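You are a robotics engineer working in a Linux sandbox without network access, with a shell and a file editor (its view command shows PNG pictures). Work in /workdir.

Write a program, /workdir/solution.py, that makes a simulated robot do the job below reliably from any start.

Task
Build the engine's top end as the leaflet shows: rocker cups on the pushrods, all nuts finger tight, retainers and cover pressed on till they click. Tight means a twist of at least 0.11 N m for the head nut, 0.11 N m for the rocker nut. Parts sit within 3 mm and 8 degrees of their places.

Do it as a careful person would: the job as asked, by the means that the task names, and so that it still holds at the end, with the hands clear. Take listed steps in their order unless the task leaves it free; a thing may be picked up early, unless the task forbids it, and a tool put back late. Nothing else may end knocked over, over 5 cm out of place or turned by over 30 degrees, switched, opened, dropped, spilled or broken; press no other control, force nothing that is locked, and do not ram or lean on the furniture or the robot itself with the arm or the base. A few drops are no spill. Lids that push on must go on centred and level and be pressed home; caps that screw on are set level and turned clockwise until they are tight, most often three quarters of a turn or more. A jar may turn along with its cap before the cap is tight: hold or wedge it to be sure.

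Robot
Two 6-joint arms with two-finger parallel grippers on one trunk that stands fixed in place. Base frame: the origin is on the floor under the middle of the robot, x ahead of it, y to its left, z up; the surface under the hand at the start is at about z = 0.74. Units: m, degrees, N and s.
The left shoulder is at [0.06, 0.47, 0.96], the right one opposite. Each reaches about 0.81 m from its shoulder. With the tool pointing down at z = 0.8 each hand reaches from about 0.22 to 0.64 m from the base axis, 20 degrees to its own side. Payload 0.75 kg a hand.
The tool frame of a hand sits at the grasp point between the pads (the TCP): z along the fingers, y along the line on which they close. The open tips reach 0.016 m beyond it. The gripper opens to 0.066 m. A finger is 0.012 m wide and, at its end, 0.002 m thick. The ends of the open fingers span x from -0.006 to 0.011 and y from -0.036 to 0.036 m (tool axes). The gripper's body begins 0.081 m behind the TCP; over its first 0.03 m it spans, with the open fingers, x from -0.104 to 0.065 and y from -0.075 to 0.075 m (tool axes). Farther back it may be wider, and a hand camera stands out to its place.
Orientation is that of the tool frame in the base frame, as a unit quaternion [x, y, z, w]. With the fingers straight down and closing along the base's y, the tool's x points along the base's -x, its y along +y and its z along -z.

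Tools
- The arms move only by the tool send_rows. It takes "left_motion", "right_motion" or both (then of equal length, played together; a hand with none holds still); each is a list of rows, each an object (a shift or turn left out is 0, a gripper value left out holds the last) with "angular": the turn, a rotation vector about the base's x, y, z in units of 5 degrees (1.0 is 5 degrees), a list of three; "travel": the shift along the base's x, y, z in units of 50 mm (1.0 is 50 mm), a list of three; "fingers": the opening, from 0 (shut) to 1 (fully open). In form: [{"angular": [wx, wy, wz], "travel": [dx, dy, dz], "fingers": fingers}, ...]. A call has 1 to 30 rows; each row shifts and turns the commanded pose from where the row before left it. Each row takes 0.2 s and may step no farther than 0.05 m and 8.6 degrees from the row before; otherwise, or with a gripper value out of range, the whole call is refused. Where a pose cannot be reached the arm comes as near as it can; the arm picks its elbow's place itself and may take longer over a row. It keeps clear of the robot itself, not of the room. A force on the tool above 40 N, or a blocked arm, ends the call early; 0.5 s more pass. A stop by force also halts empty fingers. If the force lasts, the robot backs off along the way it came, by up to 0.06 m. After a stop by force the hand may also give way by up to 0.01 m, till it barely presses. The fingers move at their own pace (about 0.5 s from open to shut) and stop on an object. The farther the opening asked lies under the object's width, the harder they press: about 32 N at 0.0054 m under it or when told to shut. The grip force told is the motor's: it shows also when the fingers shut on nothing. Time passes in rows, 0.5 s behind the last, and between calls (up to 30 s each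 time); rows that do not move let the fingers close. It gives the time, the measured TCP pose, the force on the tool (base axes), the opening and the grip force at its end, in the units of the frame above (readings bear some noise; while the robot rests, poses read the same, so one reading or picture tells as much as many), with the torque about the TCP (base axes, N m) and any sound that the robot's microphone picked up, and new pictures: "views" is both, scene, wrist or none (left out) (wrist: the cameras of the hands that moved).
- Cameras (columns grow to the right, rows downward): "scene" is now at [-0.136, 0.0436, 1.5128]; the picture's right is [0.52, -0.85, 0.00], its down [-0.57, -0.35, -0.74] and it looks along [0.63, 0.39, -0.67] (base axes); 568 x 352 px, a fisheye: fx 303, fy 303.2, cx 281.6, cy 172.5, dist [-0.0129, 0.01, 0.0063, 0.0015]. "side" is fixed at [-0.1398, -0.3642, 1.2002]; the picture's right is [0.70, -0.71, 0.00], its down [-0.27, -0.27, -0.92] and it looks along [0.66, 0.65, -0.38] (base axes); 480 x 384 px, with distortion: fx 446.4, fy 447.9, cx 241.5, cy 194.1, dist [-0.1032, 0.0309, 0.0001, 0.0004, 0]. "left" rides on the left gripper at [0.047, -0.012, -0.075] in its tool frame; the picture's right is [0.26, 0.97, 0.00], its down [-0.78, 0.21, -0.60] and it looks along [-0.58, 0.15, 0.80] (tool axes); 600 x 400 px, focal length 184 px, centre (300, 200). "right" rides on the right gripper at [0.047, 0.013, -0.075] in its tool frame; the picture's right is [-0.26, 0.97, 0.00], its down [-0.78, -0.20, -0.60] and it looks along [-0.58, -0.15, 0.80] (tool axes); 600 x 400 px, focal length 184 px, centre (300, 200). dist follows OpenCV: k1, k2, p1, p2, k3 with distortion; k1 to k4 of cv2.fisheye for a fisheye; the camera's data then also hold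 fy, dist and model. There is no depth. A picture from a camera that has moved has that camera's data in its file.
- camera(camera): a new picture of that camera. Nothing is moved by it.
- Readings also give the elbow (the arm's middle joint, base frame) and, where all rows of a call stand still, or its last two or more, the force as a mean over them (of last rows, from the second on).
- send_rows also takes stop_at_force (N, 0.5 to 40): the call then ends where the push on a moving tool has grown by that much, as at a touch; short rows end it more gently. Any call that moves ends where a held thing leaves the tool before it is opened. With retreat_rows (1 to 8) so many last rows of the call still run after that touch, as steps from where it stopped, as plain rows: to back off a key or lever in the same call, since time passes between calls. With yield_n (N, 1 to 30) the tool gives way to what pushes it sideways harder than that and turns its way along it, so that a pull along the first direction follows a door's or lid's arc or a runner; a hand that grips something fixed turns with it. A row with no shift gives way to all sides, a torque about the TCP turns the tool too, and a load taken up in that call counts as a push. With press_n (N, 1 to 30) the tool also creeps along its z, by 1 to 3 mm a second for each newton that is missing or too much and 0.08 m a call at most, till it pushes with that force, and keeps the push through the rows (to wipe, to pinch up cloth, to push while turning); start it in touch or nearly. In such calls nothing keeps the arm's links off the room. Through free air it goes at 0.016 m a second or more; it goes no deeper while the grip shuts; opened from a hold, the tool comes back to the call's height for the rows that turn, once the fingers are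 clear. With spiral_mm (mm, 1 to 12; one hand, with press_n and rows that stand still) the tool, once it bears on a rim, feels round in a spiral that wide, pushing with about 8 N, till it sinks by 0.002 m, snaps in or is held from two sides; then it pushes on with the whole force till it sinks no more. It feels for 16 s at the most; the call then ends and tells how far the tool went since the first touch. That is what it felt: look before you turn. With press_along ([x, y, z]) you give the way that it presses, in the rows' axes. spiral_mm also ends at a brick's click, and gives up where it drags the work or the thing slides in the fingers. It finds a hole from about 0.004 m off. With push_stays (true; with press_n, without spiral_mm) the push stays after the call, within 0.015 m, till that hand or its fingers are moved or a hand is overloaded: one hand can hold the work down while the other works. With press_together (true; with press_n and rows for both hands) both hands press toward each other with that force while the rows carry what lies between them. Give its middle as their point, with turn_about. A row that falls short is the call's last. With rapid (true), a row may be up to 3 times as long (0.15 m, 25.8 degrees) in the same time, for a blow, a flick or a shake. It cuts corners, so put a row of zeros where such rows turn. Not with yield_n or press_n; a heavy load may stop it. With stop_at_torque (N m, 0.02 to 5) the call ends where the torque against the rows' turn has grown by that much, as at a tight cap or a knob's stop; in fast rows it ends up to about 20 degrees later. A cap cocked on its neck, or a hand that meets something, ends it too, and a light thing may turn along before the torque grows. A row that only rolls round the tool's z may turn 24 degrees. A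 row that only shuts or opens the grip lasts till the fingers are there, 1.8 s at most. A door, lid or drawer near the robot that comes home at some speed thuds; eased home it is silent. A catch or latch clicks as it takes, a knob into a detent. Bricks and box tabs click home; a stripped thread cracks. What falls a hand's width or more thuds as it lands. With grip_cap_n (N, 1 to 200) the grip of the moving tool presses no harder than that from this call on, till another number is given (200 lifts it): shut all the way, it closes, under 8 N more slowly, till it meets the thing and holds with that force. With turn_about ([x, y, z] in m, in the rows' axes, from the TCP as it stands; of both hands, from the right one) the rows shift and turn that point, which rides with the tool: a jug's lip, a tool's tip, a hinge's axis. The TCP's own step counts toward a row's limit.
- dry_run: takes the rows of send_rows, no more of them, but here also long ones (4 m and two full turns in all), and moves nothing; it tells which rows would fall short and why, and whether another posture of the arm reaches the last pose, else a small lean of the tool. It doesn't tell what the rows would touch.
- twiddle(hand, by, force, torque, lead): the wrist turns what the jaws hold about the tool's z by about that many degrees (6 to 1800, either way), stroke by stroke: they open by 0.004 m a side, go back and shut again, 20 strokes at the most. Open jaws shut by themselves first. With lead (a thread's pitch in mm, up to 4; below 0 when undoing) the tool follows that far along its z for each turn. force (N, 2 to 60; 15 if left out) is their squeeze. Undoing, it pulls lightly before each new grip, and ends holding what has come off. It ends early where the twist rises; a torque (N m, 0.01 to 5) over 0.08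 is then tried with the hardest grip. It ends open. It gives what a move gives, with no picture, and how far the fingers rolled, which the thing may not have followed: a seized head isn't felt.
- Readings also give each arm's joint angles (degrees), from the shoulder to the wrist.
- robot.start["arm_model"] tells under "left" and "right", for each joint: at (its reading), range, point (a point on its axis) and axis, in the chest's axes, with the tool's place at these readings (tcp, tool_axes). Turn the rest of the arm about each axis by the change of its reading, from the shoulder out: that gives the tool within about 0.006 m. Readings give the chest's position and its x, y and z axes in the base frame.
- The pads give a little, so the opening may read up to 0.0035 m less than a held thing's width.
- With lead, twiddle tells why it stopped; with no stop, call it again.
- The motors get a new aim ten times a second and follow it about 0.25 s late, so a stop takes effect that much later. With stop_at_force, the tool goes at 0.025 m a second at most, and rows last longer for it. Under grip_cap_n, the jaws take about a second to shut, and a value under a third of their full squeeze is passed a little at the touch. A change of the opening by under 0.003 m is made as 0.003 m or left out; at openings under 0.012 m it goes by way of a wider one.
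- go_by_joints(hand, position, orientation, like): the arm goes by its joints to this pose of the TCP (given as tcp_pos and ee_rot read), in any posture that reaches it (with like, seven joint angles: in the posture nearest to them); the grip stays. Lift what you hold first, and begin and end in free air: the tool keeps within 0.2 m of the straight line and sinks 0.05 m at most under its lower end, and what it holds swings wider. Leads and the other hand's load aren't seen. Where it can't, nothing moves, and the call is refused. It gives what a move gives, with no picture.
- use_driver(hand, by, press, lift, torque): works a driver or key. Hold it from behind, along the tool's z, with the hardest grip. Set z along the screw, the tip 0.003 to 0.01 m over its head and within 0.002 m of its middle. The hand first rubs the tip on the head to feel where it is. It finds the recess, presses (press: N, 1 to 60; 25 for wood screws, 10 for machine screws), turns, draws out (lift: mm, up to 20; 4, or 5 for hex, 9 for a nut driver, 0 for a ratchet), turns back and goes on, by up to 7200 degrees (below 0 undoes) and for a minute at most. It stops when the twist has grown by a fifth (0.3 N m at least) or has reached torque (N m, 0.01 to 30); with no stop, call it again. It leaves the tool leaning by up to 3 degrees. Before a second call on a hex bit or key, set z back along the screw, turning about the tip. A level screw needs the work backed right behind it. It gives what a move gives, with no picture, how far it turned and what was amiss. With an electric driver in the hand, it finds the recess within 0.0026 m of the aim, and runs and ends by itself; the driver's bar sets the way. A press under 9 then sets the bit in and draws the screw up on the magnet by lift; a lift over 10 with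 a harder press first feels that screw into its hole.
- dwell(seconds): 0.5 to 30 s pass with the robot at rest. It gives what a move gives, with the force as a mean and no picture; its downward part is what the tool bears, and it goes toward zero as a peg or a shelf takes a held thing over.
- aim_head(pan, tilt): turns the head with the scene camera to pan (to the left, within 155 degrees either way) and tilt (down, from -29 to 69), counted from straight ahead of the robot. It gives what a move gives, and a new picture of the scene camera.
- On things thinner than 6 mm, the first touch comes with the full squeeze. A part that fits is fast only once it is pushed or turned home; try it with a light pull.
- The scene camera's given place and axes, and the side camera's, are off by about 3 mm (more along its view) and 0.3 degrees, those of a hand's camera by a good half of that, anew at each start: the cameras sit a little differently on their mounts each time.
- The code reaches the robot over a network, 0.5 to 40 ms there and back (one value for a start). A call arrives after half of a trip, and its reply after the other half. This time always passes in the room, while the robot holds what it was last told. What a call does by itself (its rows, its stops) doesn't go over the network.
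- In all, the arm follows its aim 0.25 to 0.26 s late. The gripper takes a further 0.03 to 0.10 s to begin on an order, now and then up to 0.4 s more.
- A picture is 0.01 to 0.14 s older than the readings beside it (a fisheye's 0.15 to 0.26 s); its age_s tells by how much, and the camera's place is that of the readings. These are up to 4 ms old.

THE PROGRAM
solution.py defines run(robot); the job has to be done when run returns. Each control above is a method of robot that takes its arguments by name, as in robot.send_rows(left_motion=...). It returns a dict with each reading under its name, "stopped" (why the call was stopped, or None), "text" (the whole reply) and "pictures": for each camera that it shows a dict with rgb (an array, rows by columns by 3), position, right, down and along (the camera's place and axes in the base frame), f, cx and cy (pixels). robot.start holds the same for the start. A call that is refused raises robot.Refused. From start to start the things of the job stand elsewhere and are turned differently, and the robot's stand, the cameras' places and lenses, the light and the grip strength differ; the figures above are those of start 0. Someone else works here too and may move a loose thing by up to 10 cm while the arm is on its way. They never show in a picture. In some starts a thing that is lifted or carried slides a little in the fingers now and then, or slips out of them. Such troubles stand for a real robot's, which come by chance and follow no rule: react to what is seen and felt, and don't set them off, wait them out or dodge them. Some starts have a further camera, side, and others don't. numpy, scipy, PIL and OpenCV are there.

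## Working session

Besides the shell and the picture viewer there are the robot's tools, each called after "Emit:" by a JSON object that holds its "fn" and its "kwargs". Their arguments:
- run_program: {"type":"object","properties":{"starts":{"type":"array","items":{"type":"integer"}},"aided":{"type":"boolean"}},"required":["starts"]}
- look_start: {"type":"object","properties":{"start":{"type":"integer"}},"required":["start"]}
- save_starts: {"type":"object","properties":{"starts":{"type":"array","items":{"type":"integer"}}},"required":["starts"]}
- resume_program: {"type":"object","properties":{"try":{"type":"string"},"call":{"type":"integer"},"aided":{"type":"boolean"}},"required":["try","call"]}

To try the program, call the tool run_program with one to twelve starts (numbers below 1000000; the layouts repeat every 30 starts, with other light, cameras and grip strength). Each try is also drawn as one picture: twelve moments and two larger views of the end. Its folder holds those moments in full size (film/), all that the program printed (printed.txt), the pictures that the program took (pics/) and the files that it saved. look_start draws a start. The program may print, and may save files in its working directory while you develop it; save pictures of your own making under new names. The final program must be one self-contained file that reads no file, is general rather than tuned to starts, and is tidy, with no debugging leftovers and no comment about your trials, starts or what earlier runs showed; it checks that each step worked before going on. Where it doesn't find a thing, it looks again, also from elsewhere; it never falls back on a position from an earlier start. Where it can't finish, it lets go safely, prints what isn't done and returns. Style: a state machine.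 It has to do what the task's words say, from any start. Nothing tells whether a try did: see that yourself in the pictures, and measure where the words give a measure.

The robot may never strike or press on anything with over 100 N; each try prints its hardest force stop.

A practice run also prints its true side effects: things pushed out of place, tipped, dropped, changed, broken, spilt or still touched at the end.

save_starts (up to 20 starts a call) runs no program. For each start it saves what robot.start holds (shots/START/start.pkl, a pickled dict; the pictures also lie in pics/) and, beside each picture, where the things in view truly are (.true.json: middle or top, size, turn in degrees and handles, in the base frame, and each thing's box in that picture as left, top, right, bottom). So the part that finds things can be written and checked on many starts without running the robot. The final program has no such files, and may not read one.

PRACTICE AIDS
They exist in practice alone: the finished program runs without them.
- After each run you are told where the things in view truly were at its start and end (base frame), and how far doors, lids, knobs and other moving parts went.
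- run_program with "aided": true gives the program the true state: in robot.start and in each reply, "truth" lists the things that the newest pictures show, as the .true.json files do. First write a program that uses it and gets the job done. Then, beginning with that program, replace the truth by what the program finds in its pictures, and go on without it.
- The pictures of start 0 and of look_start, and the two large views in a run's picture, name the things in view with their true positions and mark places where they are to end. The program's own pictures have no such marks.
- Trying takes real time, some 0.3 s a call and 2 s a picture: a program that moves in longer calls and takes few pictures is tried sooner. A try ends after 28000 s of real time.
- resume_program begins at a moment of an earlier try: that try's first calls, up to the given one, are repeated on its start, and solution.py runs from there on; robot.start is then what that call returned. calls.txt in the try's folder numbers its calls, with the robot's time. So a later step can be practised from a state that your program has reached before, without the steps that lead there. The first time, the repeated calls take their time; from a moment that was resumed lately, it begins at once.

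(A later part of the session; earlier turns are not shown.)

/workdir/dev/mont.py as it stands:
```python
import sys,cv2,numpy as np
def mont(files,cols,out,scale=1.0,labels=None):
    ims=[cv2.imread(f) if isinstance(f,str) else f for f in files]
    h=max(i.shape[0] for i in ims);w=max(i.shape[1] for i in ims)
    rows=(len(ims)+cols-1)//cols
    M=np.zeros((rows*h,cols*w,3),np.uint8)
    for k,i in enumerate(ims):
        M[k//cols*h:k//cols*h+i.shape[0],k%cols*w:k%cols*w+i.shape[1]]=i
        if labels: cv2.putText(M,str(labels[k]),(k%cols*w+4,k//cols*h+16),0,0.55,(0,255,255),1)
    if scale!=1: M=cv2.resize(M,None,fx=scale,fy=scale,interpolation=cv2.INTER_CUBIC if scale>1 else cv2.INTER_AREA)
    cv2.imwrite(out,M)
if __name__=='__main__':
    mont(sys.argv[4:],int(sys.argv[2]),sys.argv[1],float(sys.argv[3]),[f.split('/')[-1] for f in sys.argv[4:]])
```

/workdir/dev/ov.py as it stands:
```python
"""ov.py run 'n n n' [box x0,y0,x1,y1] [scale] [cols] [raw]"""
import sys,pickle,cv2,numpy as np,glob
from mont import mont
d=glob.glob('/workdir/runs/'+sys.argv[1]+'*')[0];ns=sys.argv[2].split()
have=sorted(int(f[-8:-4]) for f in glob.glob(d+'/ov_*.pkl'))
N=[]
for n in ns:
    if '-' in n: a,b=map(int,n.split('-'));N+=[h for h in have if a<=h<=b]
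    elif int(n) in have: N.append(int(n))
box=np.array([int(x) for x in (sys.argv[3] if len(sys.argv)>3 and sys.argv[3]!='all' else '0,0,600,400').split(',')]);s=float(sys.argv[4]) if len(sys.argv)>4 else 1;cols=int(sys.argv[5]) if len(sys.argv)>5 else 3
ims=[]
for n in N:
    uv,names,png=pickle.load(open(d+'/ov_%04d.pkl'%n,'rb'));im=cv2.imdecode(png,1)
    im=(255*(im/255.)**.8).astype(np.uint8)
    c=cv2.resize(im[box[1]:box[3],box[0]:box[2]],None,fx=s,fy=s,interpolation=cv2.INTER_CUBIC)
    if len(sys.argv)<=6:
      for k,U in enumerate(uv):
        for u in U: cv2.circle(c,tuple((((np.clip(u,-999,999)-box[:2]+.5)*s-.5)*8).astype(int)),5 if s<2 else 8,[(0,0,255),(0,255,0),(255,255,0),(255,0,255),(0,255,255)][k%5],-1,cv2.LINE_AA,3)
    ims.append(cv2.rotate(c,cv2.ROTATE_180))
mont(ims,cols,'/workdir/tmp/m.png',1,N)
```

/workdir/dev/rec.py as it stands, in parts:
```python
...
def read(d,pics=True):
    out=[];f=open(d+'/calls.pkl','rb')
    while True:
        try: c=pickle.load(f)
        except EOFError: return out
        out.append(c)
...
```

```bash
cd /workdir; cut -c1-230 runs/025_start3/log.txt | head -150
```

```text
== 0 survey  left 0 tries 0 cpu 0
    >> 1 right joints allow a turn about the tool's z of: [160.0, -190.0]
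  6 t25 travel err [-0.6  0.2 -1.8] [ 0.3  0.2 -0. ] F[-4  2 -1] gap 66.0/0N   
  8 t30 travel err [-0.6 -0.  -1.8] [0.3 0.4 0.2] F[0 0 2] gap 66.0/0N block:0.82 tray:0.60  
  9 t34 travel err [-0.4  0.   1.6] [-0.1  0.1  0. ] F[-3  4  0] gap 66.0/0N tray:0.71  
  10 t39 travel err [-2.2 -1.9 -0.7] [-0.4  0.6 -0.2] F[ 3 -1 -1] gap 66.0/0N block:0.74 gasket:0.89 cover:0.61 head:0.63  
  11 t43 travel err [-1.4 -0.2 -0.3] [0.1 0.1 0.2] F[-3  1  0] gap 66.0/0N block:0.83 tray:0.56 gasket:0.96 cover:0.76 head:0.67  
== 11 next  left 19 tries 0 cpu 15
== 11 approach dowel left 19 tries 0 cpu 15
  12 t47 travel err [0.3 0.1 1.2] [-0.2 -0.1 -0.3] F[-5  3  0] gap 22.1/0N block:0.71 tray:0.60 dowel:0.74  
    grip yaw -24 tilt 0 rake 0 [33. 58. 42. -1. 79. 10.] [542.1 151.1 751.2] [  0.1  -0.1 -83.2]
== 12 grasp dowel left 19 tries 0 cpu 15
  13 t49 line err [-2.5  2.  -4.4] [ 0.3  0.7 -0.3] F[-4  3  0] gap 22.1/0N block:0.73 tray:0.60 dowel:0.60  
  14 t51 line err [ 1.7 -0.6  1.8] [-0.1 -0.1 -0.3] F[-2  2 -1] gap 22.1/0N block:0.67 tray:0.58 dowel:0.70  
  15 t53 line err [ 1.5 -0.8  2.6] [-0.1 -0.3 -0.3] F[2 0 1] gap 22.1/0N block:0.72 tray:0.56 dowel:0.78  
  16 t54 line err [ 0.5  0.2 -1.5] [ 0.1  0.  -0.4] F[ 2 -1  0] gap 22.1/0N block:0.70 tray:0.56 dowel:0.63  
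  17 t55 line err [-1.   0.1 -1.3] [ 0.3  0.3 -0.4] F[ 2  0 -1] gap 22.1/0N block:0.72 tray:0.58 dowel:0.66  
  18 t56 fingers  F[ 6 -2  1] gap 8.5/33N   
== 18 lift dowel left 19 tries 0 cpu 16
    SLIP [-0.1  0.   0.6] [-0.2 -3.5 -0. ] [-1.7  0.1  0.7]
  19 t59 line err [-0.8  1.4 -5.3] [0.6 0.6 0. ] F[ 0  0 -2] gap 8.5/33N block:0.79 tray:0.65 dowel:0.72 held [ 0.8  0.1 26.1] 4 
== 19 carry dowel left 19 tries 0 cpu 16
  20 t64 travel err [-0.7 -1.5  2.4] [ 0.2 -0.4 -0.2] F[ 1 -1  1] gap 8.5/33N block:0.75 tray:0.49 gasket:0.96 cover:0.79 head:0.71 dowel:0.40 held [ 0.8  0.1 26.1] 4 OFF [ 1.6 -0.7 32.4] [ 0.4  0.2 19.9]
== 20 insert dowel left 19 tries 0 cpu 17
    SLIP [-0.7 -0.  -0.2] [-0.1  7.7 -0. ] [ 2.8  0.  -0.5]
  21 t67 line err [ 0.5 -0.9  0.5] [ 0.3 -0.4  0. ] F[1 0 2] gap 8.5/33N block:0.73 tray:0.45 gasket:0.95 cover:0.82 head:0.77 dowel:0.56 held [ 3.7  0.1 25.7] 4 OFF [ 0.4 -2.3 12.1] [-6.8  3.1 20. ]
    SLIP [-0.2  0.1 -0.9] [-0.4  7.2  0. ] [ 3.   0.3 -1.5]
  22 t69 line err [ 0.6 -1.  -0.7] [0.2 0.4 0.1] F[ 5 -1 -1] gap 8.5/33N block:0.73 tray:0.46 gasket:0.93 cover:0.82 head:0.73 dowel:0.68 held [ 6.7  0.5 24.1] 11 OFF [ 0.  -2.4 11.7] [-7.2  3.5 20. ]
    SLIP [ 0.  -0.1 -0.4] [-0.2  9.1  0. ] [ 3.8  0.  -1.8]
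  23 t70 line err [ 1.1 -0.8  0.5] [-0.2  0.   0. ] F[ 5 -2 -1] gap 8.5/33N block:0.65 tray:0.44 gasket:0.90 cover:0.80 head:0.69 dowel:0.64 held [10.5  0.5 22.2] 21 OFF [-0.  -3.1 12.6] [-8.8  3.6 19.8]
  24 t72 line err [ 0.9 -0.3  0.4] [ 0.2  0.  -0.2] F[ 4 -1 -2] gap 8.5/33N block:0.68 tray:0.53 gasket:0.96 head:0.65 held [10.5  0.5 22.2] 21 OFF [ 0.2  1.  11.4] [ 0.   0.2 19.8]
  25 t73 line err [ 0.7 -0.1  0.3] [ 0.1 -0.2 -0.2] F[4 0 0] gap 8.5/33N block:0.70 tray:0.52 gasket:0.96 head:0.64 held [10.5  0.5 22.2] 21 OFF [ 0.   0.7 11.3] [ 0.2  0.1 19.8]
  26 t75 line err [ 3.2 -0.3  7.7] [ 0.  -1.  -0.1] F[-3  1 12] gap 8.5/33N block:0.67 tray:0.48 gasket:0.97 head:0.65 held [10.5  0.5 22.1] 21 OFF [ 0.3  3.3 10.9] [ 1.  -0.2 19.9]
    >> 27 the left tool went since the first touch: [-0.001, 0.0001, -0.0077] | stopped in row 10 (left hand): it sank and bears again, or is held from two sides; the commanded pose is now the measured one
  29 t91 look  F[0 0 2] gap 8.5/32N block:0.72 tray:0.45 gasket:0.97 head:0.63 held [10.5  0.5 22.1] 21 OFF [0.4 2.8 3.3] [ 1.  -0.2 18.7]
  30 t93 line err [ 2.5 -0.1  4.5] [ 0.  -1.   0.1] F[0 0 7] gap 8.5/33N block:0.72 tray:0.48 gasket:0.98 head:0.66 held [10.5  0.5 22.1] 21 OFF [0.1 2.6 2.8] [ 1.  -0.1 20.1]
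== 30 release dowel left 19 tries 0 cpu 19
  31 t95 fingers  F[ 2  0 -1] gap 18.6/0N   
  32 t97 line err [-1.2  1.4 -0.6] [-0.4  0.3  0.6] F[-1 -1 -3] gap 18.6/0N block:0.68 tray:0.49 gasket:0.95 cover:0.77 head:0.68 dowel:0.43  OFF [0.1 2.6 2.8] [ 1.  -0.1 20.1]
== 32 check dowel left 19 tries 0 cpu 19
!! check: the dowel is not home
== 32 recover dowel left 19 tries 1 cpu 19
  34 t99 fingers  F[ 0 -1  0] gap 21.6/0N   
  35 t100 line err [-1.6  0.3 -1.7] [ 0.   0.2 -0.1] F[ 0  0 -2] gap 21.6/0N block:0.67 tray:0.53 gasket:0.95 cover:0.68 head:0.69 dowel:0.44  OFF [0.2 2.6 2.8] [ 1.  -0.1 20.1]
== 35 approach dowel left 19 tries 1 cpu 20
  36 t103 travel err [-1.6  1.2 -2.1] [0.1 0.3 0.3] F[-3  1  1] gap 21.6/0N block:0.76 tray:0.57 gasket:0.96 cover:0.79 head:0.69 dowel:0.45  OFF [0.1 2.6 2.8] [ 1.  -0.1 20.1]
    grip yaw -12 tilt 0 rake 0 [10. 24. 92. -1. 64. -1.] [494.2 391.6 816.7] [  0.7  -1.  -69.9]
== 36 grasp dowel left 19 tries 1 cpu 20
  37 t105 line err [0.4 0.8 0.7] [ 0.  -0.1  0.3] F[1 0 1] gap 21.6/0N block:0.74 tray:0.56 gasket:0.95 cover:0.82 head:0.73 dowel:0.43  OFF [0.1 2.6 2.8] [ 1.  -0.1 20.1]
  38 t107 line err [ 0.5 -0.3 -0.5] [ 0.  -0.   0.2] F[2 1 2] gap 21.6/0N block:0.73 tray:0.66 gasket:0.94 cover:0.82 head:0.71 dowel:0.39  OFF [0.1 2.6 2.8] [ 1.  -0.1 20.1]
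  39 t108 fingers  F[2 0 6] gap 8.7/33N   
== 39 insert dowel left 19 tries 1 cpu 21
  40 t110 line err [ 2.3 -0.5  4.2] [-0.1 -1.   0.2] F[ 0 -1 10] gap 8.5/33N block:0.74 tray:0.43 gasket:0.94 cover:0.82 head:0.76 held [ 3.6  0.  25. ] 1 OFF [0.5 2.5 2.6] [ 0.9 -0.3 20.2]
== 40 release dowel left 19 tries 1 cpu 21
  41 t112 fingers  F[ 1 -1  1] gap 18.6/0N   
  42 t114 line err [-0.1 -0.3  0.3] [-0.1  0.2 -0. ] F[ 1  0 -2] gap 18.6/0N block:0.75 tray:0.58 gasket:0.96 cover:0.79 head:0.68 dowel:0.61  OFF [ 0.4 -0.9  2.5] [ 8.8 -2.1 20.2]
== 42 check dowel left 19 tries 1 cpu 21
!! check: the dowel is not home
== 42 recover dowel left 19 tries 2 cpu 21
  44 t116 fingers  F[ 0  1 -1] gap 21.6/0N   
  45 t117 line err [ 0.7 -0.2  0.6] [-0.  -0.1 -0. ] F[ 0  0 -2] gap 21.6/0N block:0.77 tray:0.56 gasket:0.95 cover:0.82 head:0.67 dowel:0.67  OFF [ 0.5 -0.8  2.2] [ 8.9 -2.2 20.2]
== 45 approach dowel left 19 tries 2 cpu 21
  46 t119 travel err [0.3 0.5 0. ] [-0.1 -0.   0.3] F[ 4  0 -1] gap 21.6/0N block:0.79 tray:0.57 gasket:0.96 cover:0.80 head:0.69 dowel:0.64  OFF [ 0.5 -0.8  1.7] [ 9.  -2.3 20.2]
    grip yaw -12 tilt 0 rake 0 [10. 23. 93. -1. 63. -1.] [490.8 391.2 815.5] [  5.   -8.6 -69.7]
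== 46 grasp dowel left 19 tries 2 cpu 22
  47 t121 line err [ 0.4 -0.4 -1.4] [-0.1 -0.   0.2] F[1 1 1] gap 21.6/0N block:0.74 tray:0.57 gasket:0.94 cover:0.81 head:0.75 dowel:0.32  OFF [ 0.5 -0.8  1.7] [ 9.  -2.3 20.2]
  48 t123 line err [ 0.6  0.2 -0.4] [-0.1 -0.   0.2] F[ 1 -1  2] gap 21.6/0N block:0.72 gasket:0.94 cover:0.80 head:0.78 dowel:0.28  OFF [ 0.5 -0.8  1.7] [ 9.  -2.3 20.2]
  49 t124 fingers  F[-1  0  0] gap 8.5/32N   
== 49 insert dowel left 19 tries 2 cpu 22
  50 t126 line err [-0.5  0.9  3.8] [-0.4 -0.2  0.3] F[-6  1  5] gap 8.5/33N block:0.75 tray:0.43 gasket:0.95 cover:0.82 head:0.78 held [ 3.1  0.  24.4] 9 OFF [-0.8 -0.5  2.3] [ 0.2 -0.4 20.3]
== 50 release dowel left 19 tries 2 cpu 23
  51 t128 fingers  F[1 1 0] gap 18.6/0N   
  52 t130 line err [-0.5 -0.1 -0.9] [-0.   0.1 -0. ] F[-1  0 -2] gap 18.6/0N block:0.77 tray:0.50 gasket:0.96 cover:0.81 head:0.74 dowel:0.39  OFF [-0.8 -0.5  2.3] [ 0.2 -0.4 20.3]
== 52 check dowel left 19 tries 2 cpu 23
== 52 next dowel left 18 tries 2 cpu 23
== 52 approach dowel left 18 tries 0 cpu 23
  53 t136 travel err [1.8 1.4 2.7] [ 0.  -0.3  0.2] F[ 2 -1  1] gap 21.6/0N tray:0.63 dowel:0.62  
    grip yaw -36 tilt 12 rake 0 [37. 55. 49. -1. 64.  2.] [547.7 102.2 751.7] [  0.2  -0.1 -83.2]
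== 53 grasp dowel left 18 tries 0 cpu 23
  54 t138 line err [1.3 0.6 1.4] [ 0.1 -0.1  0. ] F[2 0 0] gap 21.6/0N tray:0.55 dowel:0.48  
  55 t140 line err [1.3 0.2 0.2] [-0.1 -0.3 -0. ] F[2 0 1] gap 21.6/0N tray:0.50 dowel:0.56  
  56 t141 fingers  F[0 1 4] gap 8.5/33N   
== 56 lift dowel left 18 tries 0 cpu 24
  57 t144 line err [-0.7  0.2 -2.2] [0.3 0.4 0. ] F[-1  0 -2] gap 8.5/33N tray:0.62 dowel:0.49 held [ 5.9  0.  26.5] 12 
== 57 carry dowel left 18 tries 0 cpu 24
  58 t147 travel err [ 1.2 -1.5  0.3] [-0.2 -0.1 -0.2] F[ 4 -1  0] gap 8.5/33N block:0.73 tray:0.69 head:0.59 dowel:0.67 held [ 5.7  0.  26.5] 12 OFF [ 1.9  1.4 30.4] [ 0.4 -0.3 29.9]
== 58 insert dowel left 18 tries 0 cpu 24
  59 t150 line err [-0.4  0.9 -1.2] [ 0.   0.1 -0. ] F[ 0 -1  2] gap 8.5/33N block:0.68 tray:0.69 head:0.57 dowel:0.48 held [ 5.7  0.  26.5] 12 OFF [-0.9 -0.5  9.9] [-0.2  0.1 30. ]
  60 t151 line err [-0.1  0.8 -0.4] [-0.   0.1  0. ] F[ 0  0 -1] gap 8.5/33N block:0.69 tray:0.68 head:0.57 dowel:0.46 held [ 5.6  0.  26.5] 12 OFF [-0.7 -0.2 10.6] [-0.2 -0.  30. ]
  61 t152 line err [0.5 0.3 0.4] [-0.1  0.  -0. ] F[0 1 0] gap 8.5/33N block:0.68 tray:0.69 head:0.58 dowel:0.51 held [ 5.6  0.  26.4] 12 OFF [-0.3  0.5 11.4] [-0.  -0.2 30. ]
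  62 t154 line err [-0.3 -0.3 -1. ] [-0.2  0.2 -0.2] F[ 1 -1  2] gap 8.5/33N block:0.66 tray:0.68 head:0.56 held [ 5.6  0.  26.4] 12 OFF [ 0.4 -0.4  2.4] [-0.2 -0.1 29.8]
  63 t156 line err [ 0.4 -0.4  2.8] [-0.3 -0.  -0.2] F[-3  0 12] gap 8.5/33N block:0.65 tray:0.70 head:0.58 held [ 5.6  0.  26.4] 12 OFF [0.5 0.4 1.3] [-0.  -0.3 29.8]
== 63 release dowel left 18 tries 0 cpu 26
  64 t158 fingers  F[ 0 -1  0] gap 19.5/0N   
  65 t160 line err [ 0.2  0.7 -0.8] [0.2 0.1 0. ] F[ 0  1 -2] gap 19.5/0N block:0.72 tray:0.64 head:0.60 dowel:0.63  OFF [ 0.4 -0.   1.2] [ 1.4 -0.7 29.8]
== 65 check dowel left 18 tries 0 cpu 26
== 65 next dowel left 17 tries 0 cpu 26
== 65 approach gasket left 17 tries 0 cpu 26
  66 t166 travel err [ 0.4 -1.3 -0.5] [-0.2  0.  -0. ] F[1 0 0] gap 48.4/0N gasket:0.95 cover:0.75 head:0.66  
    grip yaw 180 tilt 0 rake 0 [-12.  27. 105.  -1.  47.  63.] [429.5 561.4 753.6] [  -0.1    0.1 -105.2]
== 66 grasp gasket left 17 tries 0 cpu 26
  67 t168 line err [ 0.7 -0.4 -1.2] [-0.2  0.   0.2] F[1 0 1] gap 48.4/0N gasket:0.92 cover:0.79  
  68 t169 line err [ 0.  -0.4 -0.1] [-0.2 -0.   0.1] F[1 1 1] gap 48.4/0N gasket:0.90 cover:0.76  
  69 t171 fingers  F[ 1 -1  6] gap 38.7/12N   
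== 69 lift gasket left 17 tries 0 cpu 27
  70 t173 line err [-1.  -0.2 -1.5] [-0.1  0.3 -0.1] F[-2 -1 -3] gap 38.7/12N gasket:0.87 cover:0.73 head:0.67 held [ 2.2 32.4 10.8] 0 
== 70 carry gasket left 17 tries 0 cpu 27
    >> 71 stopped in row 7 (left hand): the held thing left the tool; the commanded pose is now the measured one
!! carry: the gasket has left the fingers
== 72 recover gasket left 17 tries 1 cpu 27
  74 t178 fingers  F[1 1 1] gap 48.9/0N   
  75 t180 line err [-1.2  0.2  0.2] [ 0.1  0.3 -0.1] F[ 0  0 -2] gap 48.9/0N gasket:0.27 cover:0.89 head:0.69  
== 75 approach gasket left 17 tries 1 cpu 27
  76 t182 travel err [-1.5 -0.3 -0.2] [0.2 0.3 0.2] F[ 0 -1 -2] gap 48.9/0N gasket:0.23 cover:0.87 head:0.70  
    grip yaw 180 tilt 0 rake 0 [-12.  14.  97.  -1.  68.  64.] [428.5 563.2 883.6] [  -0.4    0.6 -104.6]
== 76 search gasket left 17 tries 1 cpu 28
    nearby 0.30 [431.3 563.  754. ] [  -0.     0.  -104.4]
  77 t190 travel err [-0.1 -0.  -0.3] [-0.3 -0.1 -0.1] F[2 1 1] gap 48.9/0N   
== 78 approach gasket left 17 tries 2 cpu 32
!! approach: there is no way to grip the gasket
== 78 recover gasket left 17 tries 3 cpu 32
  80 t193 fingers  F[0 0 1] gap 48.9/0N   
  81 t194 line err [-0.3  0.1 -1.5] [ 0.1  0.1 -0. ] F[-2  0 -2] gap 48.9/0N tray:0.65 gasket:0.91 head:0.69  
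== 81 approach gasket left 17 tries 3 cpu 32
!! approach: there is no way to grip the gasket
== 81 recover gasket left 17 tries 4 cpu 33
  83 t196 fingers  F[1 0 2] gap 48.9/0N   
  84 t197 line err [-0.2  0.2 -1.1] [ 0.1  0.1 -0. ] F[-2  0 -3] gap 48.9/0N tray:0.64 gasket:0.90 head:0.66  
== 84 approach gasket left 17 tries 4 cpu 33
!! approach: there is no way to grip the gasket
== 84 recover gasket left 17 tries 5 cpu 33
  86 t199 fingers  F[1 0 0] gap 48.9/0N   
  87 t200 line err [-0.3  0.1 -0.5] [ 0.1  0.2 -0. ] F[-2  0 -2] gap 48.9/0N tray:0.63 gasket:0.91 head:0.67  
== 87 approach gasket left 17 tries 5 cpu 33
!! approach: there is no way to grip the gasket
== 87 recover gasket left 17 tries 6 cpu 33
  89 t202 fingers  F[1 0 0] gap 48.9/0N   
  90 t203 line err [ 0.   0.1 -0.7] [ 0.   0.1 -0. ] F[-3  0 -2] gap 48.9/0N tray:0.65 gasket:0.90 head:0.65  
== 90 approach gasket left 17 tries 6 cpu 34
!! approach: there is no way to grip the gasket
== 90 give_up gasket left 17 tries 7 cpu 34
== 90 finish gasket left 17 tries 7 cpu 34
  91 t205 travel err [ 0.5 -0.8 -0.2] [ 0.  -0.1 -0.4] F[3 1 2] gap 48.9/0N   
== 91 report gasket left 17 tries 7 cpu 34
!! Not done: gasket, head, head nut, head nut, head nut, head nut, spring, spring, retainer, retainer, pushrod, pushrod, rocker, rocker, rocker nut, rocker nut, cover
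```

```bash
cd /workdir; cat > dev/tr.py <<'E'
"""tr.py run name a b: the truth of a thing per call"""
import sys,glob
from rec import *
d=glob.glob('/workdir/runs/'+sys.argv[1])[0];c=read(d);base=0
if c[1][0]=='resumed': base=int(c[1][2].split('ck_')[1][:4])-1
for i,(n,k,r) in enumerate(c):
    i+=base
    if int(sys.argv[3])<=i<=int(sys.argv[4]) and isinstance(r,dict) and r.get('truth'):
        print(i,[{a:b for a,b in t.items() if a not in('box','name','boxes')} if len(sys.argv)>5 else (t['centre'],t.get('yaw')) for t in r['truth'] if sys.argv[2] in t['name']])
E
cd dev; python3 tr.py 025_start3 dowel 19 21 v;python3 tr.py 025_start3 dowel 17 52; python3 ov.py 025_start3 "19-32" 230,130,400,300 2.2 4
```

```text
19 [{'centre': [0.546, 0.153, 0.785], 'size': [0.01, 0.01, 0.02], 'yaw': -83.0, 'tilt': 1, 'foot_top_z': [0.775, 0.795]}, {'centre': [0.553, 0.103, 0.76], 'size': [0.01, 0.01, 0.02], 'yaw': -83.0, 'tilt': 0, 'foot_top_z': [0.75, 0.77]}]
20 [{'centre': [0.495, 0.392, 0.854], 'size': [0.01, 0.01, 0.02], 'yaw': -69.0, 'tilt': 3, 'foot_top_z': [0.844, 0.865]}, {'centre': [0.553, 0.103, 0.76], 'size': [0.01, 0.01, 0.02], 'yaw': -83.0, 'tilt': 0, 'foot_top_z': [0.75, 0.77]}]
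21 [{'centre': [0.496, 0.393, 0.834], 'size': [0.01, 0.01, 0.02], 'yaw': -69.0, 'tilt': 3, 'foot_top_z': [0.823, 0.844]}, {'centre': [0.553, 0.103, 0.76], 'size': [0.01, 0.01, 0.02], 'yaw': -83.0, 'tilt': 0, 'foot_top_z': [0.75, 0.77]}]
17 [([0.547, 0.152, 0.76], -83.0), ([0.553, 0.103, 0.76], -83.0)]
18 [([0.547, 0.152, 0.76], -83.0), ([0.553, 0.103, 0.76], -83.0)]
19 [([0.546, 0.153, 0.785], -83.0), ([0.553, 0.103, 0.76], -83.0)]
20 [([0.495, 0.392, 0.854], -69.0), ([0.553, 0.103, 0.76], -83.0)]
21 [([0.496, 0.393, 0.834], -69.0), ([0.553, 0.103, 0.76], -83.0)]
22 [([0.498, 0.392, 0.832], -69.0), ([0.553, 0.103, 0.76], -83.0)]
23 [([0.5, 0.392, 0.833], -70.0), ([0.553, 0.103, 0.76], -83.0)]
24 [([0.503, 0.392, 0.833], -71.0), ([0.553, 0.103, 0.76], -83.0)]
25 [([0.503, 0.392, 0.833], -71.0), ([0.553, 0.103, 0.76], -83.0)]
26 [([0.505, 0.392, 0.833], -71.0), ([0.553, 0.103, 0.76], -83.0)]
27 [([0.507, 0.391, 0.83], -88.0), ([0.553, 0.103, 0.76], -83.0)]
28 [([0.508, 0.391, 0.83], -88.0), ([0.553, 0.103, 0.76], -83.0)]
29 [([0.508, 0.391, 0.83], -88.0), ([0.553, 0.103, 0.76], -83.0)]
30 [([0.507, 0.392, 0.83], -87.0), ([0.553, 0.103, 0.76], -83.0)]
31 [([0.507, 0.392, 0.827], -102.0), ([0.553, 0.103, 0.76], -83.0)]
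32 [([0.507, 0.392, 0.827], -102.0), ([0.553, 0.103, 0.76], -83.0)]
33 [([0.507, 0.392, 0.827], -102.0), ([0.553, 0.103, 0.76], -83.0)]
34 [([0.507, 0.392, 0.827], -102.0), ([0.553, 0.103, 0.76], -83.0)]
35 [([0.507, 0.392, 0.827], -102.0), ([0.553, 0.103, 0.76], -83.0)]
36 [([0.507, 0.392, 0.827], -102.0), ([0.553, 0.103, 0.76], -83.0)]
37 [([0.507, 0.392, 0.827], -102.0), ([0.553, 0.103, 0.76], -83.0)]
38 [([0.507, 0.392, 0.827], -102.0), ([0.553, 0.103, 0.76], -83.0)]
39 [([0.507, 0.392, 0.827], -100.0), ([0.553, 0.103, 0.76], -83.0)]
40 [([0.507, 0.392, 0.827], -101.0), ([0.553, 0.103, 0.76], -83.0)]
41 [([0.508, 0.391, 0.827], -101.0), ([0.553, 0.103, 0.76], -83.0)]
42 [([0.508, 0.391, 0.827], -101.0), ([0.553, 0.103, 0.76], -83.0)]
43 [([0.508, 0.391, 0.827], -101.0), ([0.553, 0.103, 0.76], -83.0)]
44 [([0.508, 0.391, 0.827], -101.0), ([0.553, 0.103, 0.76], -83.0)]
45 [([0.508, 0.391, 0.827], -101.0), ([0.553, 0.103, 0.76], -83.0)]
46 [([0.508, 0.391, 0.827], -101.0), ([0.553, 0.103, 0.76], -83.0)]
47 [([0.508, 0.391, 0.827], -101.0), ([0.553, 0.103, 0.76], -83.0)]
48 [([0.508, 0.391, 0.827], -101.0), ([0.553, 0.103, 0.76], -83.0)]
49 [([0.508, 0.391, 0.827], -101.0), ([0.553, 0.103, 0.76], -83.0)]
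50 [([0.51, 0.392, 0.827], -102.0), ([0.553, 0.103, 0.76], -83.0)]
51 [([0.51, 0.392, 0.827], -102.0), ([0.553, 0.103, 0.76], -83.0)]
52 [([0.51, 0.392, 0.827], -102.0), ([0.553, 0.103, 0.76], -83.0)]
```

View /workdir/tmp/m.png

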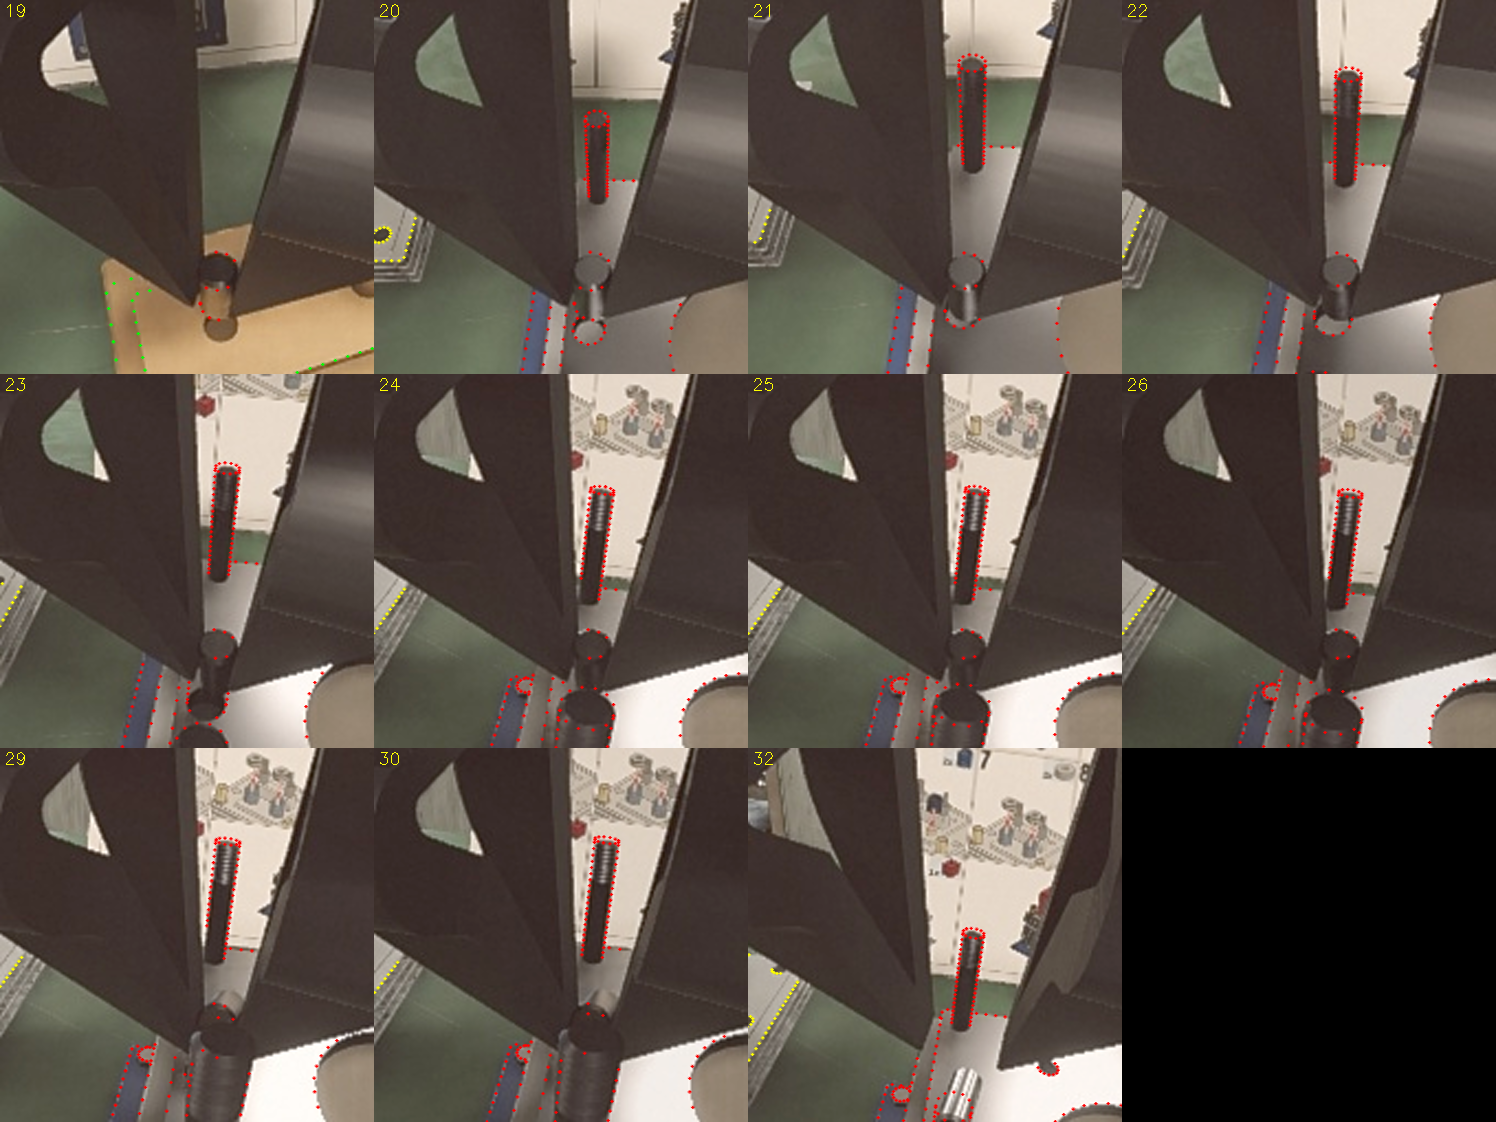

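```bash
cd /workdir; cat > dev/lg.py <<'E'
"""lg.py run [a b]: the log, shortened"""
import sys,glob,re
d=glob.glob('/workdir/runs/'+sys.argv[1])[0];a,b=(int(sys.argv[2]),int(sys.argv[3])) if len(sys.argv)>3 else (0,10**6);n=0
brief='-b' in sys.argv
for l in open(d+'/log.txt'):
    m=re.match(r'\s*(==|>>)?\s*(\d+) ',l)
    if m: n=int(m[2])
    if not a<=n<=b: continue
    if brief and re.match(r'  \d',l): continue
    l=re.sub(r' (tray|cover|gasket):0\.[4-9]\d','',l) if 'held' in l or 'OFF' in l else l
    l=re.sub(r'\[ +','[',l);l=re.sub(r' +\]',']',l);l=re.sub(r'  +',' ',l);l=re.sub(r'(\d)\.( |\])',r'\1\2',l).replace('0.','.').replace(' left ',' L').replace(' tries ',' T').replace('; the commanded pose is now the measured one','').replace('the twist at the wrist rose to the torque asked for','TIGHT')
    l=re.sub(r' cpu \d+','',l);l=re.sub(r'(err \[[^\]]*\]) \[[^\]]*\]',r'\1',l) if '-r' not in sys.argv else l
    print(l.rstrip()[:200])
E
python3 dev/lg.py 025_start1 -b | head -120
```

```text
== 0 survey L0 T0
 >> 1 right joints allow a turn about the tool's z of: [16.0, -19.0]
== 11 next L19 T0
== 11 approach dowel L19 T0
 grip yaw -36 tilt 20 rake 0 [38 59 42 -1 59 3] [571 64.7 751.1] [0 -.1 -116.2]
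== 12 grasp dowel L19 T0
== 16 lift dowel L19 T0
 SLIP [.1 0 1.6] [-.3 -5.5 .1] [-2.5 .2 2.1]
== 17 carry dowel L19 T0
== 18 insert dowel L19 T0
 SLIP [-2.4 0 -1] [-.3 1.9 -0] [3.1 .2 -2.3]
 SLIP [.4 0 -.1] [-.2 -4.2 0] [-1.6 .1 .4]
 SLIP [-.5 0 -.5] [0 8.5 -0] [3.5 0 -1.6]
 >> 26 the Ltool went since the first touch: [-.0051, .0023, -.0085] | stopped in row 10 (left hand): it sank and bears again, or is held from two sides
== 29 release dowel L19 T0
== 31 check dowel L19 T0
== 31 next dowel L18 T0
== 31 approach dowel L18 T0
 grip yaw -48 tilt 24 rake 0 [41 59 43 3 55 -8] [550 19.6 751.2] [0 -.1 -116.3]
== 32 grasp dowel L18 T0
== 37 lift dowel L18 T0
 SLIP [-.7 -0 -.8] [-.1 -1.8 0] [-1.5 0 -.6]
== 38 carry dowel L18 T0
== 39 insert dowel L18 T0
 SLIP [-1.7 0 2.6] [-.1 7.8 0] [1.5 .1 1.6]
== 46 release dowel L18 T0
== 48 check dowel L18 T0
== 48 next dowel L17 T0
== 48 approach gasket L17 T0
 grip yaw 0 tilt 0 rake 0 [-20 18 121 -0 41 -106] [358.7 585.9 754.6] [0 .1 -86.5]
== 50 grasp gasket L17 T0
== 53 lift gasket L17 T0
== 54 carry gasket L17 T0
== 55 insert gasket L17 T0
== 62 release gasket L17 T0
== 64 check gasket L17 T0
== 64 next gasket L16 T0
== 64 approach head L16 T0
 grip yaw 90 tilt 24 rake 0 [-12 17 107 16 35 -34] [531.5 535.8 74.1] [-.1 -0 -101.1]
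== 65 grasp head L16 T0
== 68 lift head L16 T0
== 69 carry head L16 T0
== 71 insert head L16 T0
== 80 release head L16 T0
== 83 check head L16 T0
== 83 next head L15 T0
== 83 approach head nut L15 T0
 grip yaw 60 tilt 0 rake 0 [42 35 86 0 59 -13] [412.1 143 751.9] [0 -.2 -116.1]
== 84 grasp head nut L15 T0
== 87 lift head nut L15 T0
== 88 carry head nut L15 T0
 SLIP [-.8 .1 2.7] [.1 1.8 -.1] [-.2 .1 2.7]
== 89 start_nut head nut L15 T0
== 92 screw head nut L15 T0
 >> 93 fingers rolled: 90.0 | strokes: 7
 >> 97 fingers rolled: 90.0 | strokes: 7
 >> 101 fingers rolled: 388.0 | strokes: 5 | stopped: it turns too hard, or the strokes slip, at about .19 N m
 >> 105 fingers rolled: 81.0 | strokes: 2 | stopped: the grip shut on nothing
== 109 check head nut L15 T0
== 109 approach head nut L15 T1
 grip yaw 60 tilt 0 rake 0 [12 6 110 1 64 -5] [412.6 39.5 853.9] [-.2 -.6 -78.2]
== 110 grasp head nut L15 T1
== 112 screw head nut L15 T1
 >> 113 fingers rolled: 101.0 | strokes: 3 | stopped: TIGHT
== 116 check head nut L15 T1
== 116 next head nut L14 T1
== 116 approach head nut L14 T0
 grip yaw 60 tilt 0 rake 0 [49 38 80 0 62 -7] [386.1 91.3 752] [-0 -.2 -116.2]
== 117 grasp head nut L14 T0
== 120 lift head nut L14 T0
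 SLIP [.2 .4 .4] [.5 -1.6 -.3] [-.3 .2 .4]
== 121 carry head nut L14 T0
 SLIP [-.3 -.2 2.1] [-.4 .8 -.2] [-0 -.1 2.1]
== 122 start_nut head nut L14 T0
== 126 screw head nut L14 T0
 >> 127 fingers rolled: 87.0 | strokes: 6
 >> 131 fingers rolled: 90.0 | strokes: 5
 >> 134 fingers rolled: 489.0 | strokes: 4
 >> 139 fingers rolled: 239.0 | strokes: 4 | stopped: TIGHT
== 142 check head nut L14 T0
== 142 next head nut L13 T0
== 142 approach head nut L13 T0
 grip yaw 60 tilt 0 rake 0 [54 43 71 0 67 -2] [359.9 39.4 751.9] [0 -.2 -116.2]
== 143 grasp head nut L13 T0
== 147 lift head nut L13 T0
== 148 carry head nut L13 T0
== 149 start_nut head nut L13 T0
== 153 screw head nut L13 T0
 >> 154 fingers rolled: 90.0 | strokes: 7
 >> 158 fingers rolled: 90.0 | strokes: 6
 >> 162 fingers rolled: 301.0 | strokes: 4 | stopped: it turns too hard, or the strokes slip, at about .18 N m
 >> 165 fingers rolled: 367.0 | strokes: 4 | stopped: the grip shut on nothing
 >> 169 stops so far: 1, the hardest at 40 N | stopped in row 10 (left hand): the force on the tool passed its limit at 40 N (the readings are from after the stop)
 >> 170 stops so far: 1, the hardest at 40 N
 >> 172 stops so far: 2, the hardest at 40 N | stopped in row 12 (left hand): the force on the tool passed its limit at 40 N (the readings are from after the stop)
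 >> 173 stops so far: 2, the hardest at 40 N
 >> 175 stops so far: 2, the hardest at 40 N | fingers rolled: .0 | strokes: 0 | stopped: the jaws are shut, and hold nothing
 >> 176 stops so far: 2, the hardest at 40 N
 >> 177 stops so far: 2, the hardest at 40 N
 >> 179 stops so far: 2, the hardest at 40 N
== 179 check head nut L13 T0
 >> 180 stops so far: 2, the hardest at 40 N
 >> 181 stops so far: 2, the hardest at 40 N
== 181 approach head nut L13 T1
 >> 182 stops so far: 2, the hardest at 40 N
 grip yaw 60 tilt 0 rake 0 [27 12 101 1 67 -13] [411.7 282.2 854.4] [.3 -.3 -10.7]
== 182 grasp head nut L13 T1
 >> 183 stops so far: 2, the hardest at 40 N
 >> 184 stops so far: 2, the hardest at 40 N
== 184 screw head nut L13 T1
 >> 185 stops so far: 2, the hardest at 40 N | fingers rolled: 96.0 | strokes: 3 | stopped: the grip shut on nothing
 >> 186 stops so far: 2, the hardest at 40 N
 >> 187 stops so far: 2, the hardest at 40 N
 >> 189 stops so far: 2, the hardest at 40 N
== 189 check head nut L13 T1
== 189 approach head nut L13 T2
 >> 190 stops so far: 2, the hardest at 40 N
 grip yaw 60 tilt 0 rake 0 [27 12 101 0 66 -18] [411 282 854.7] [.2 0 -105.9]
== 190 grasp head nut L13 T2
 >> 191 stops so far: 2, the hardest at 40 N
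```

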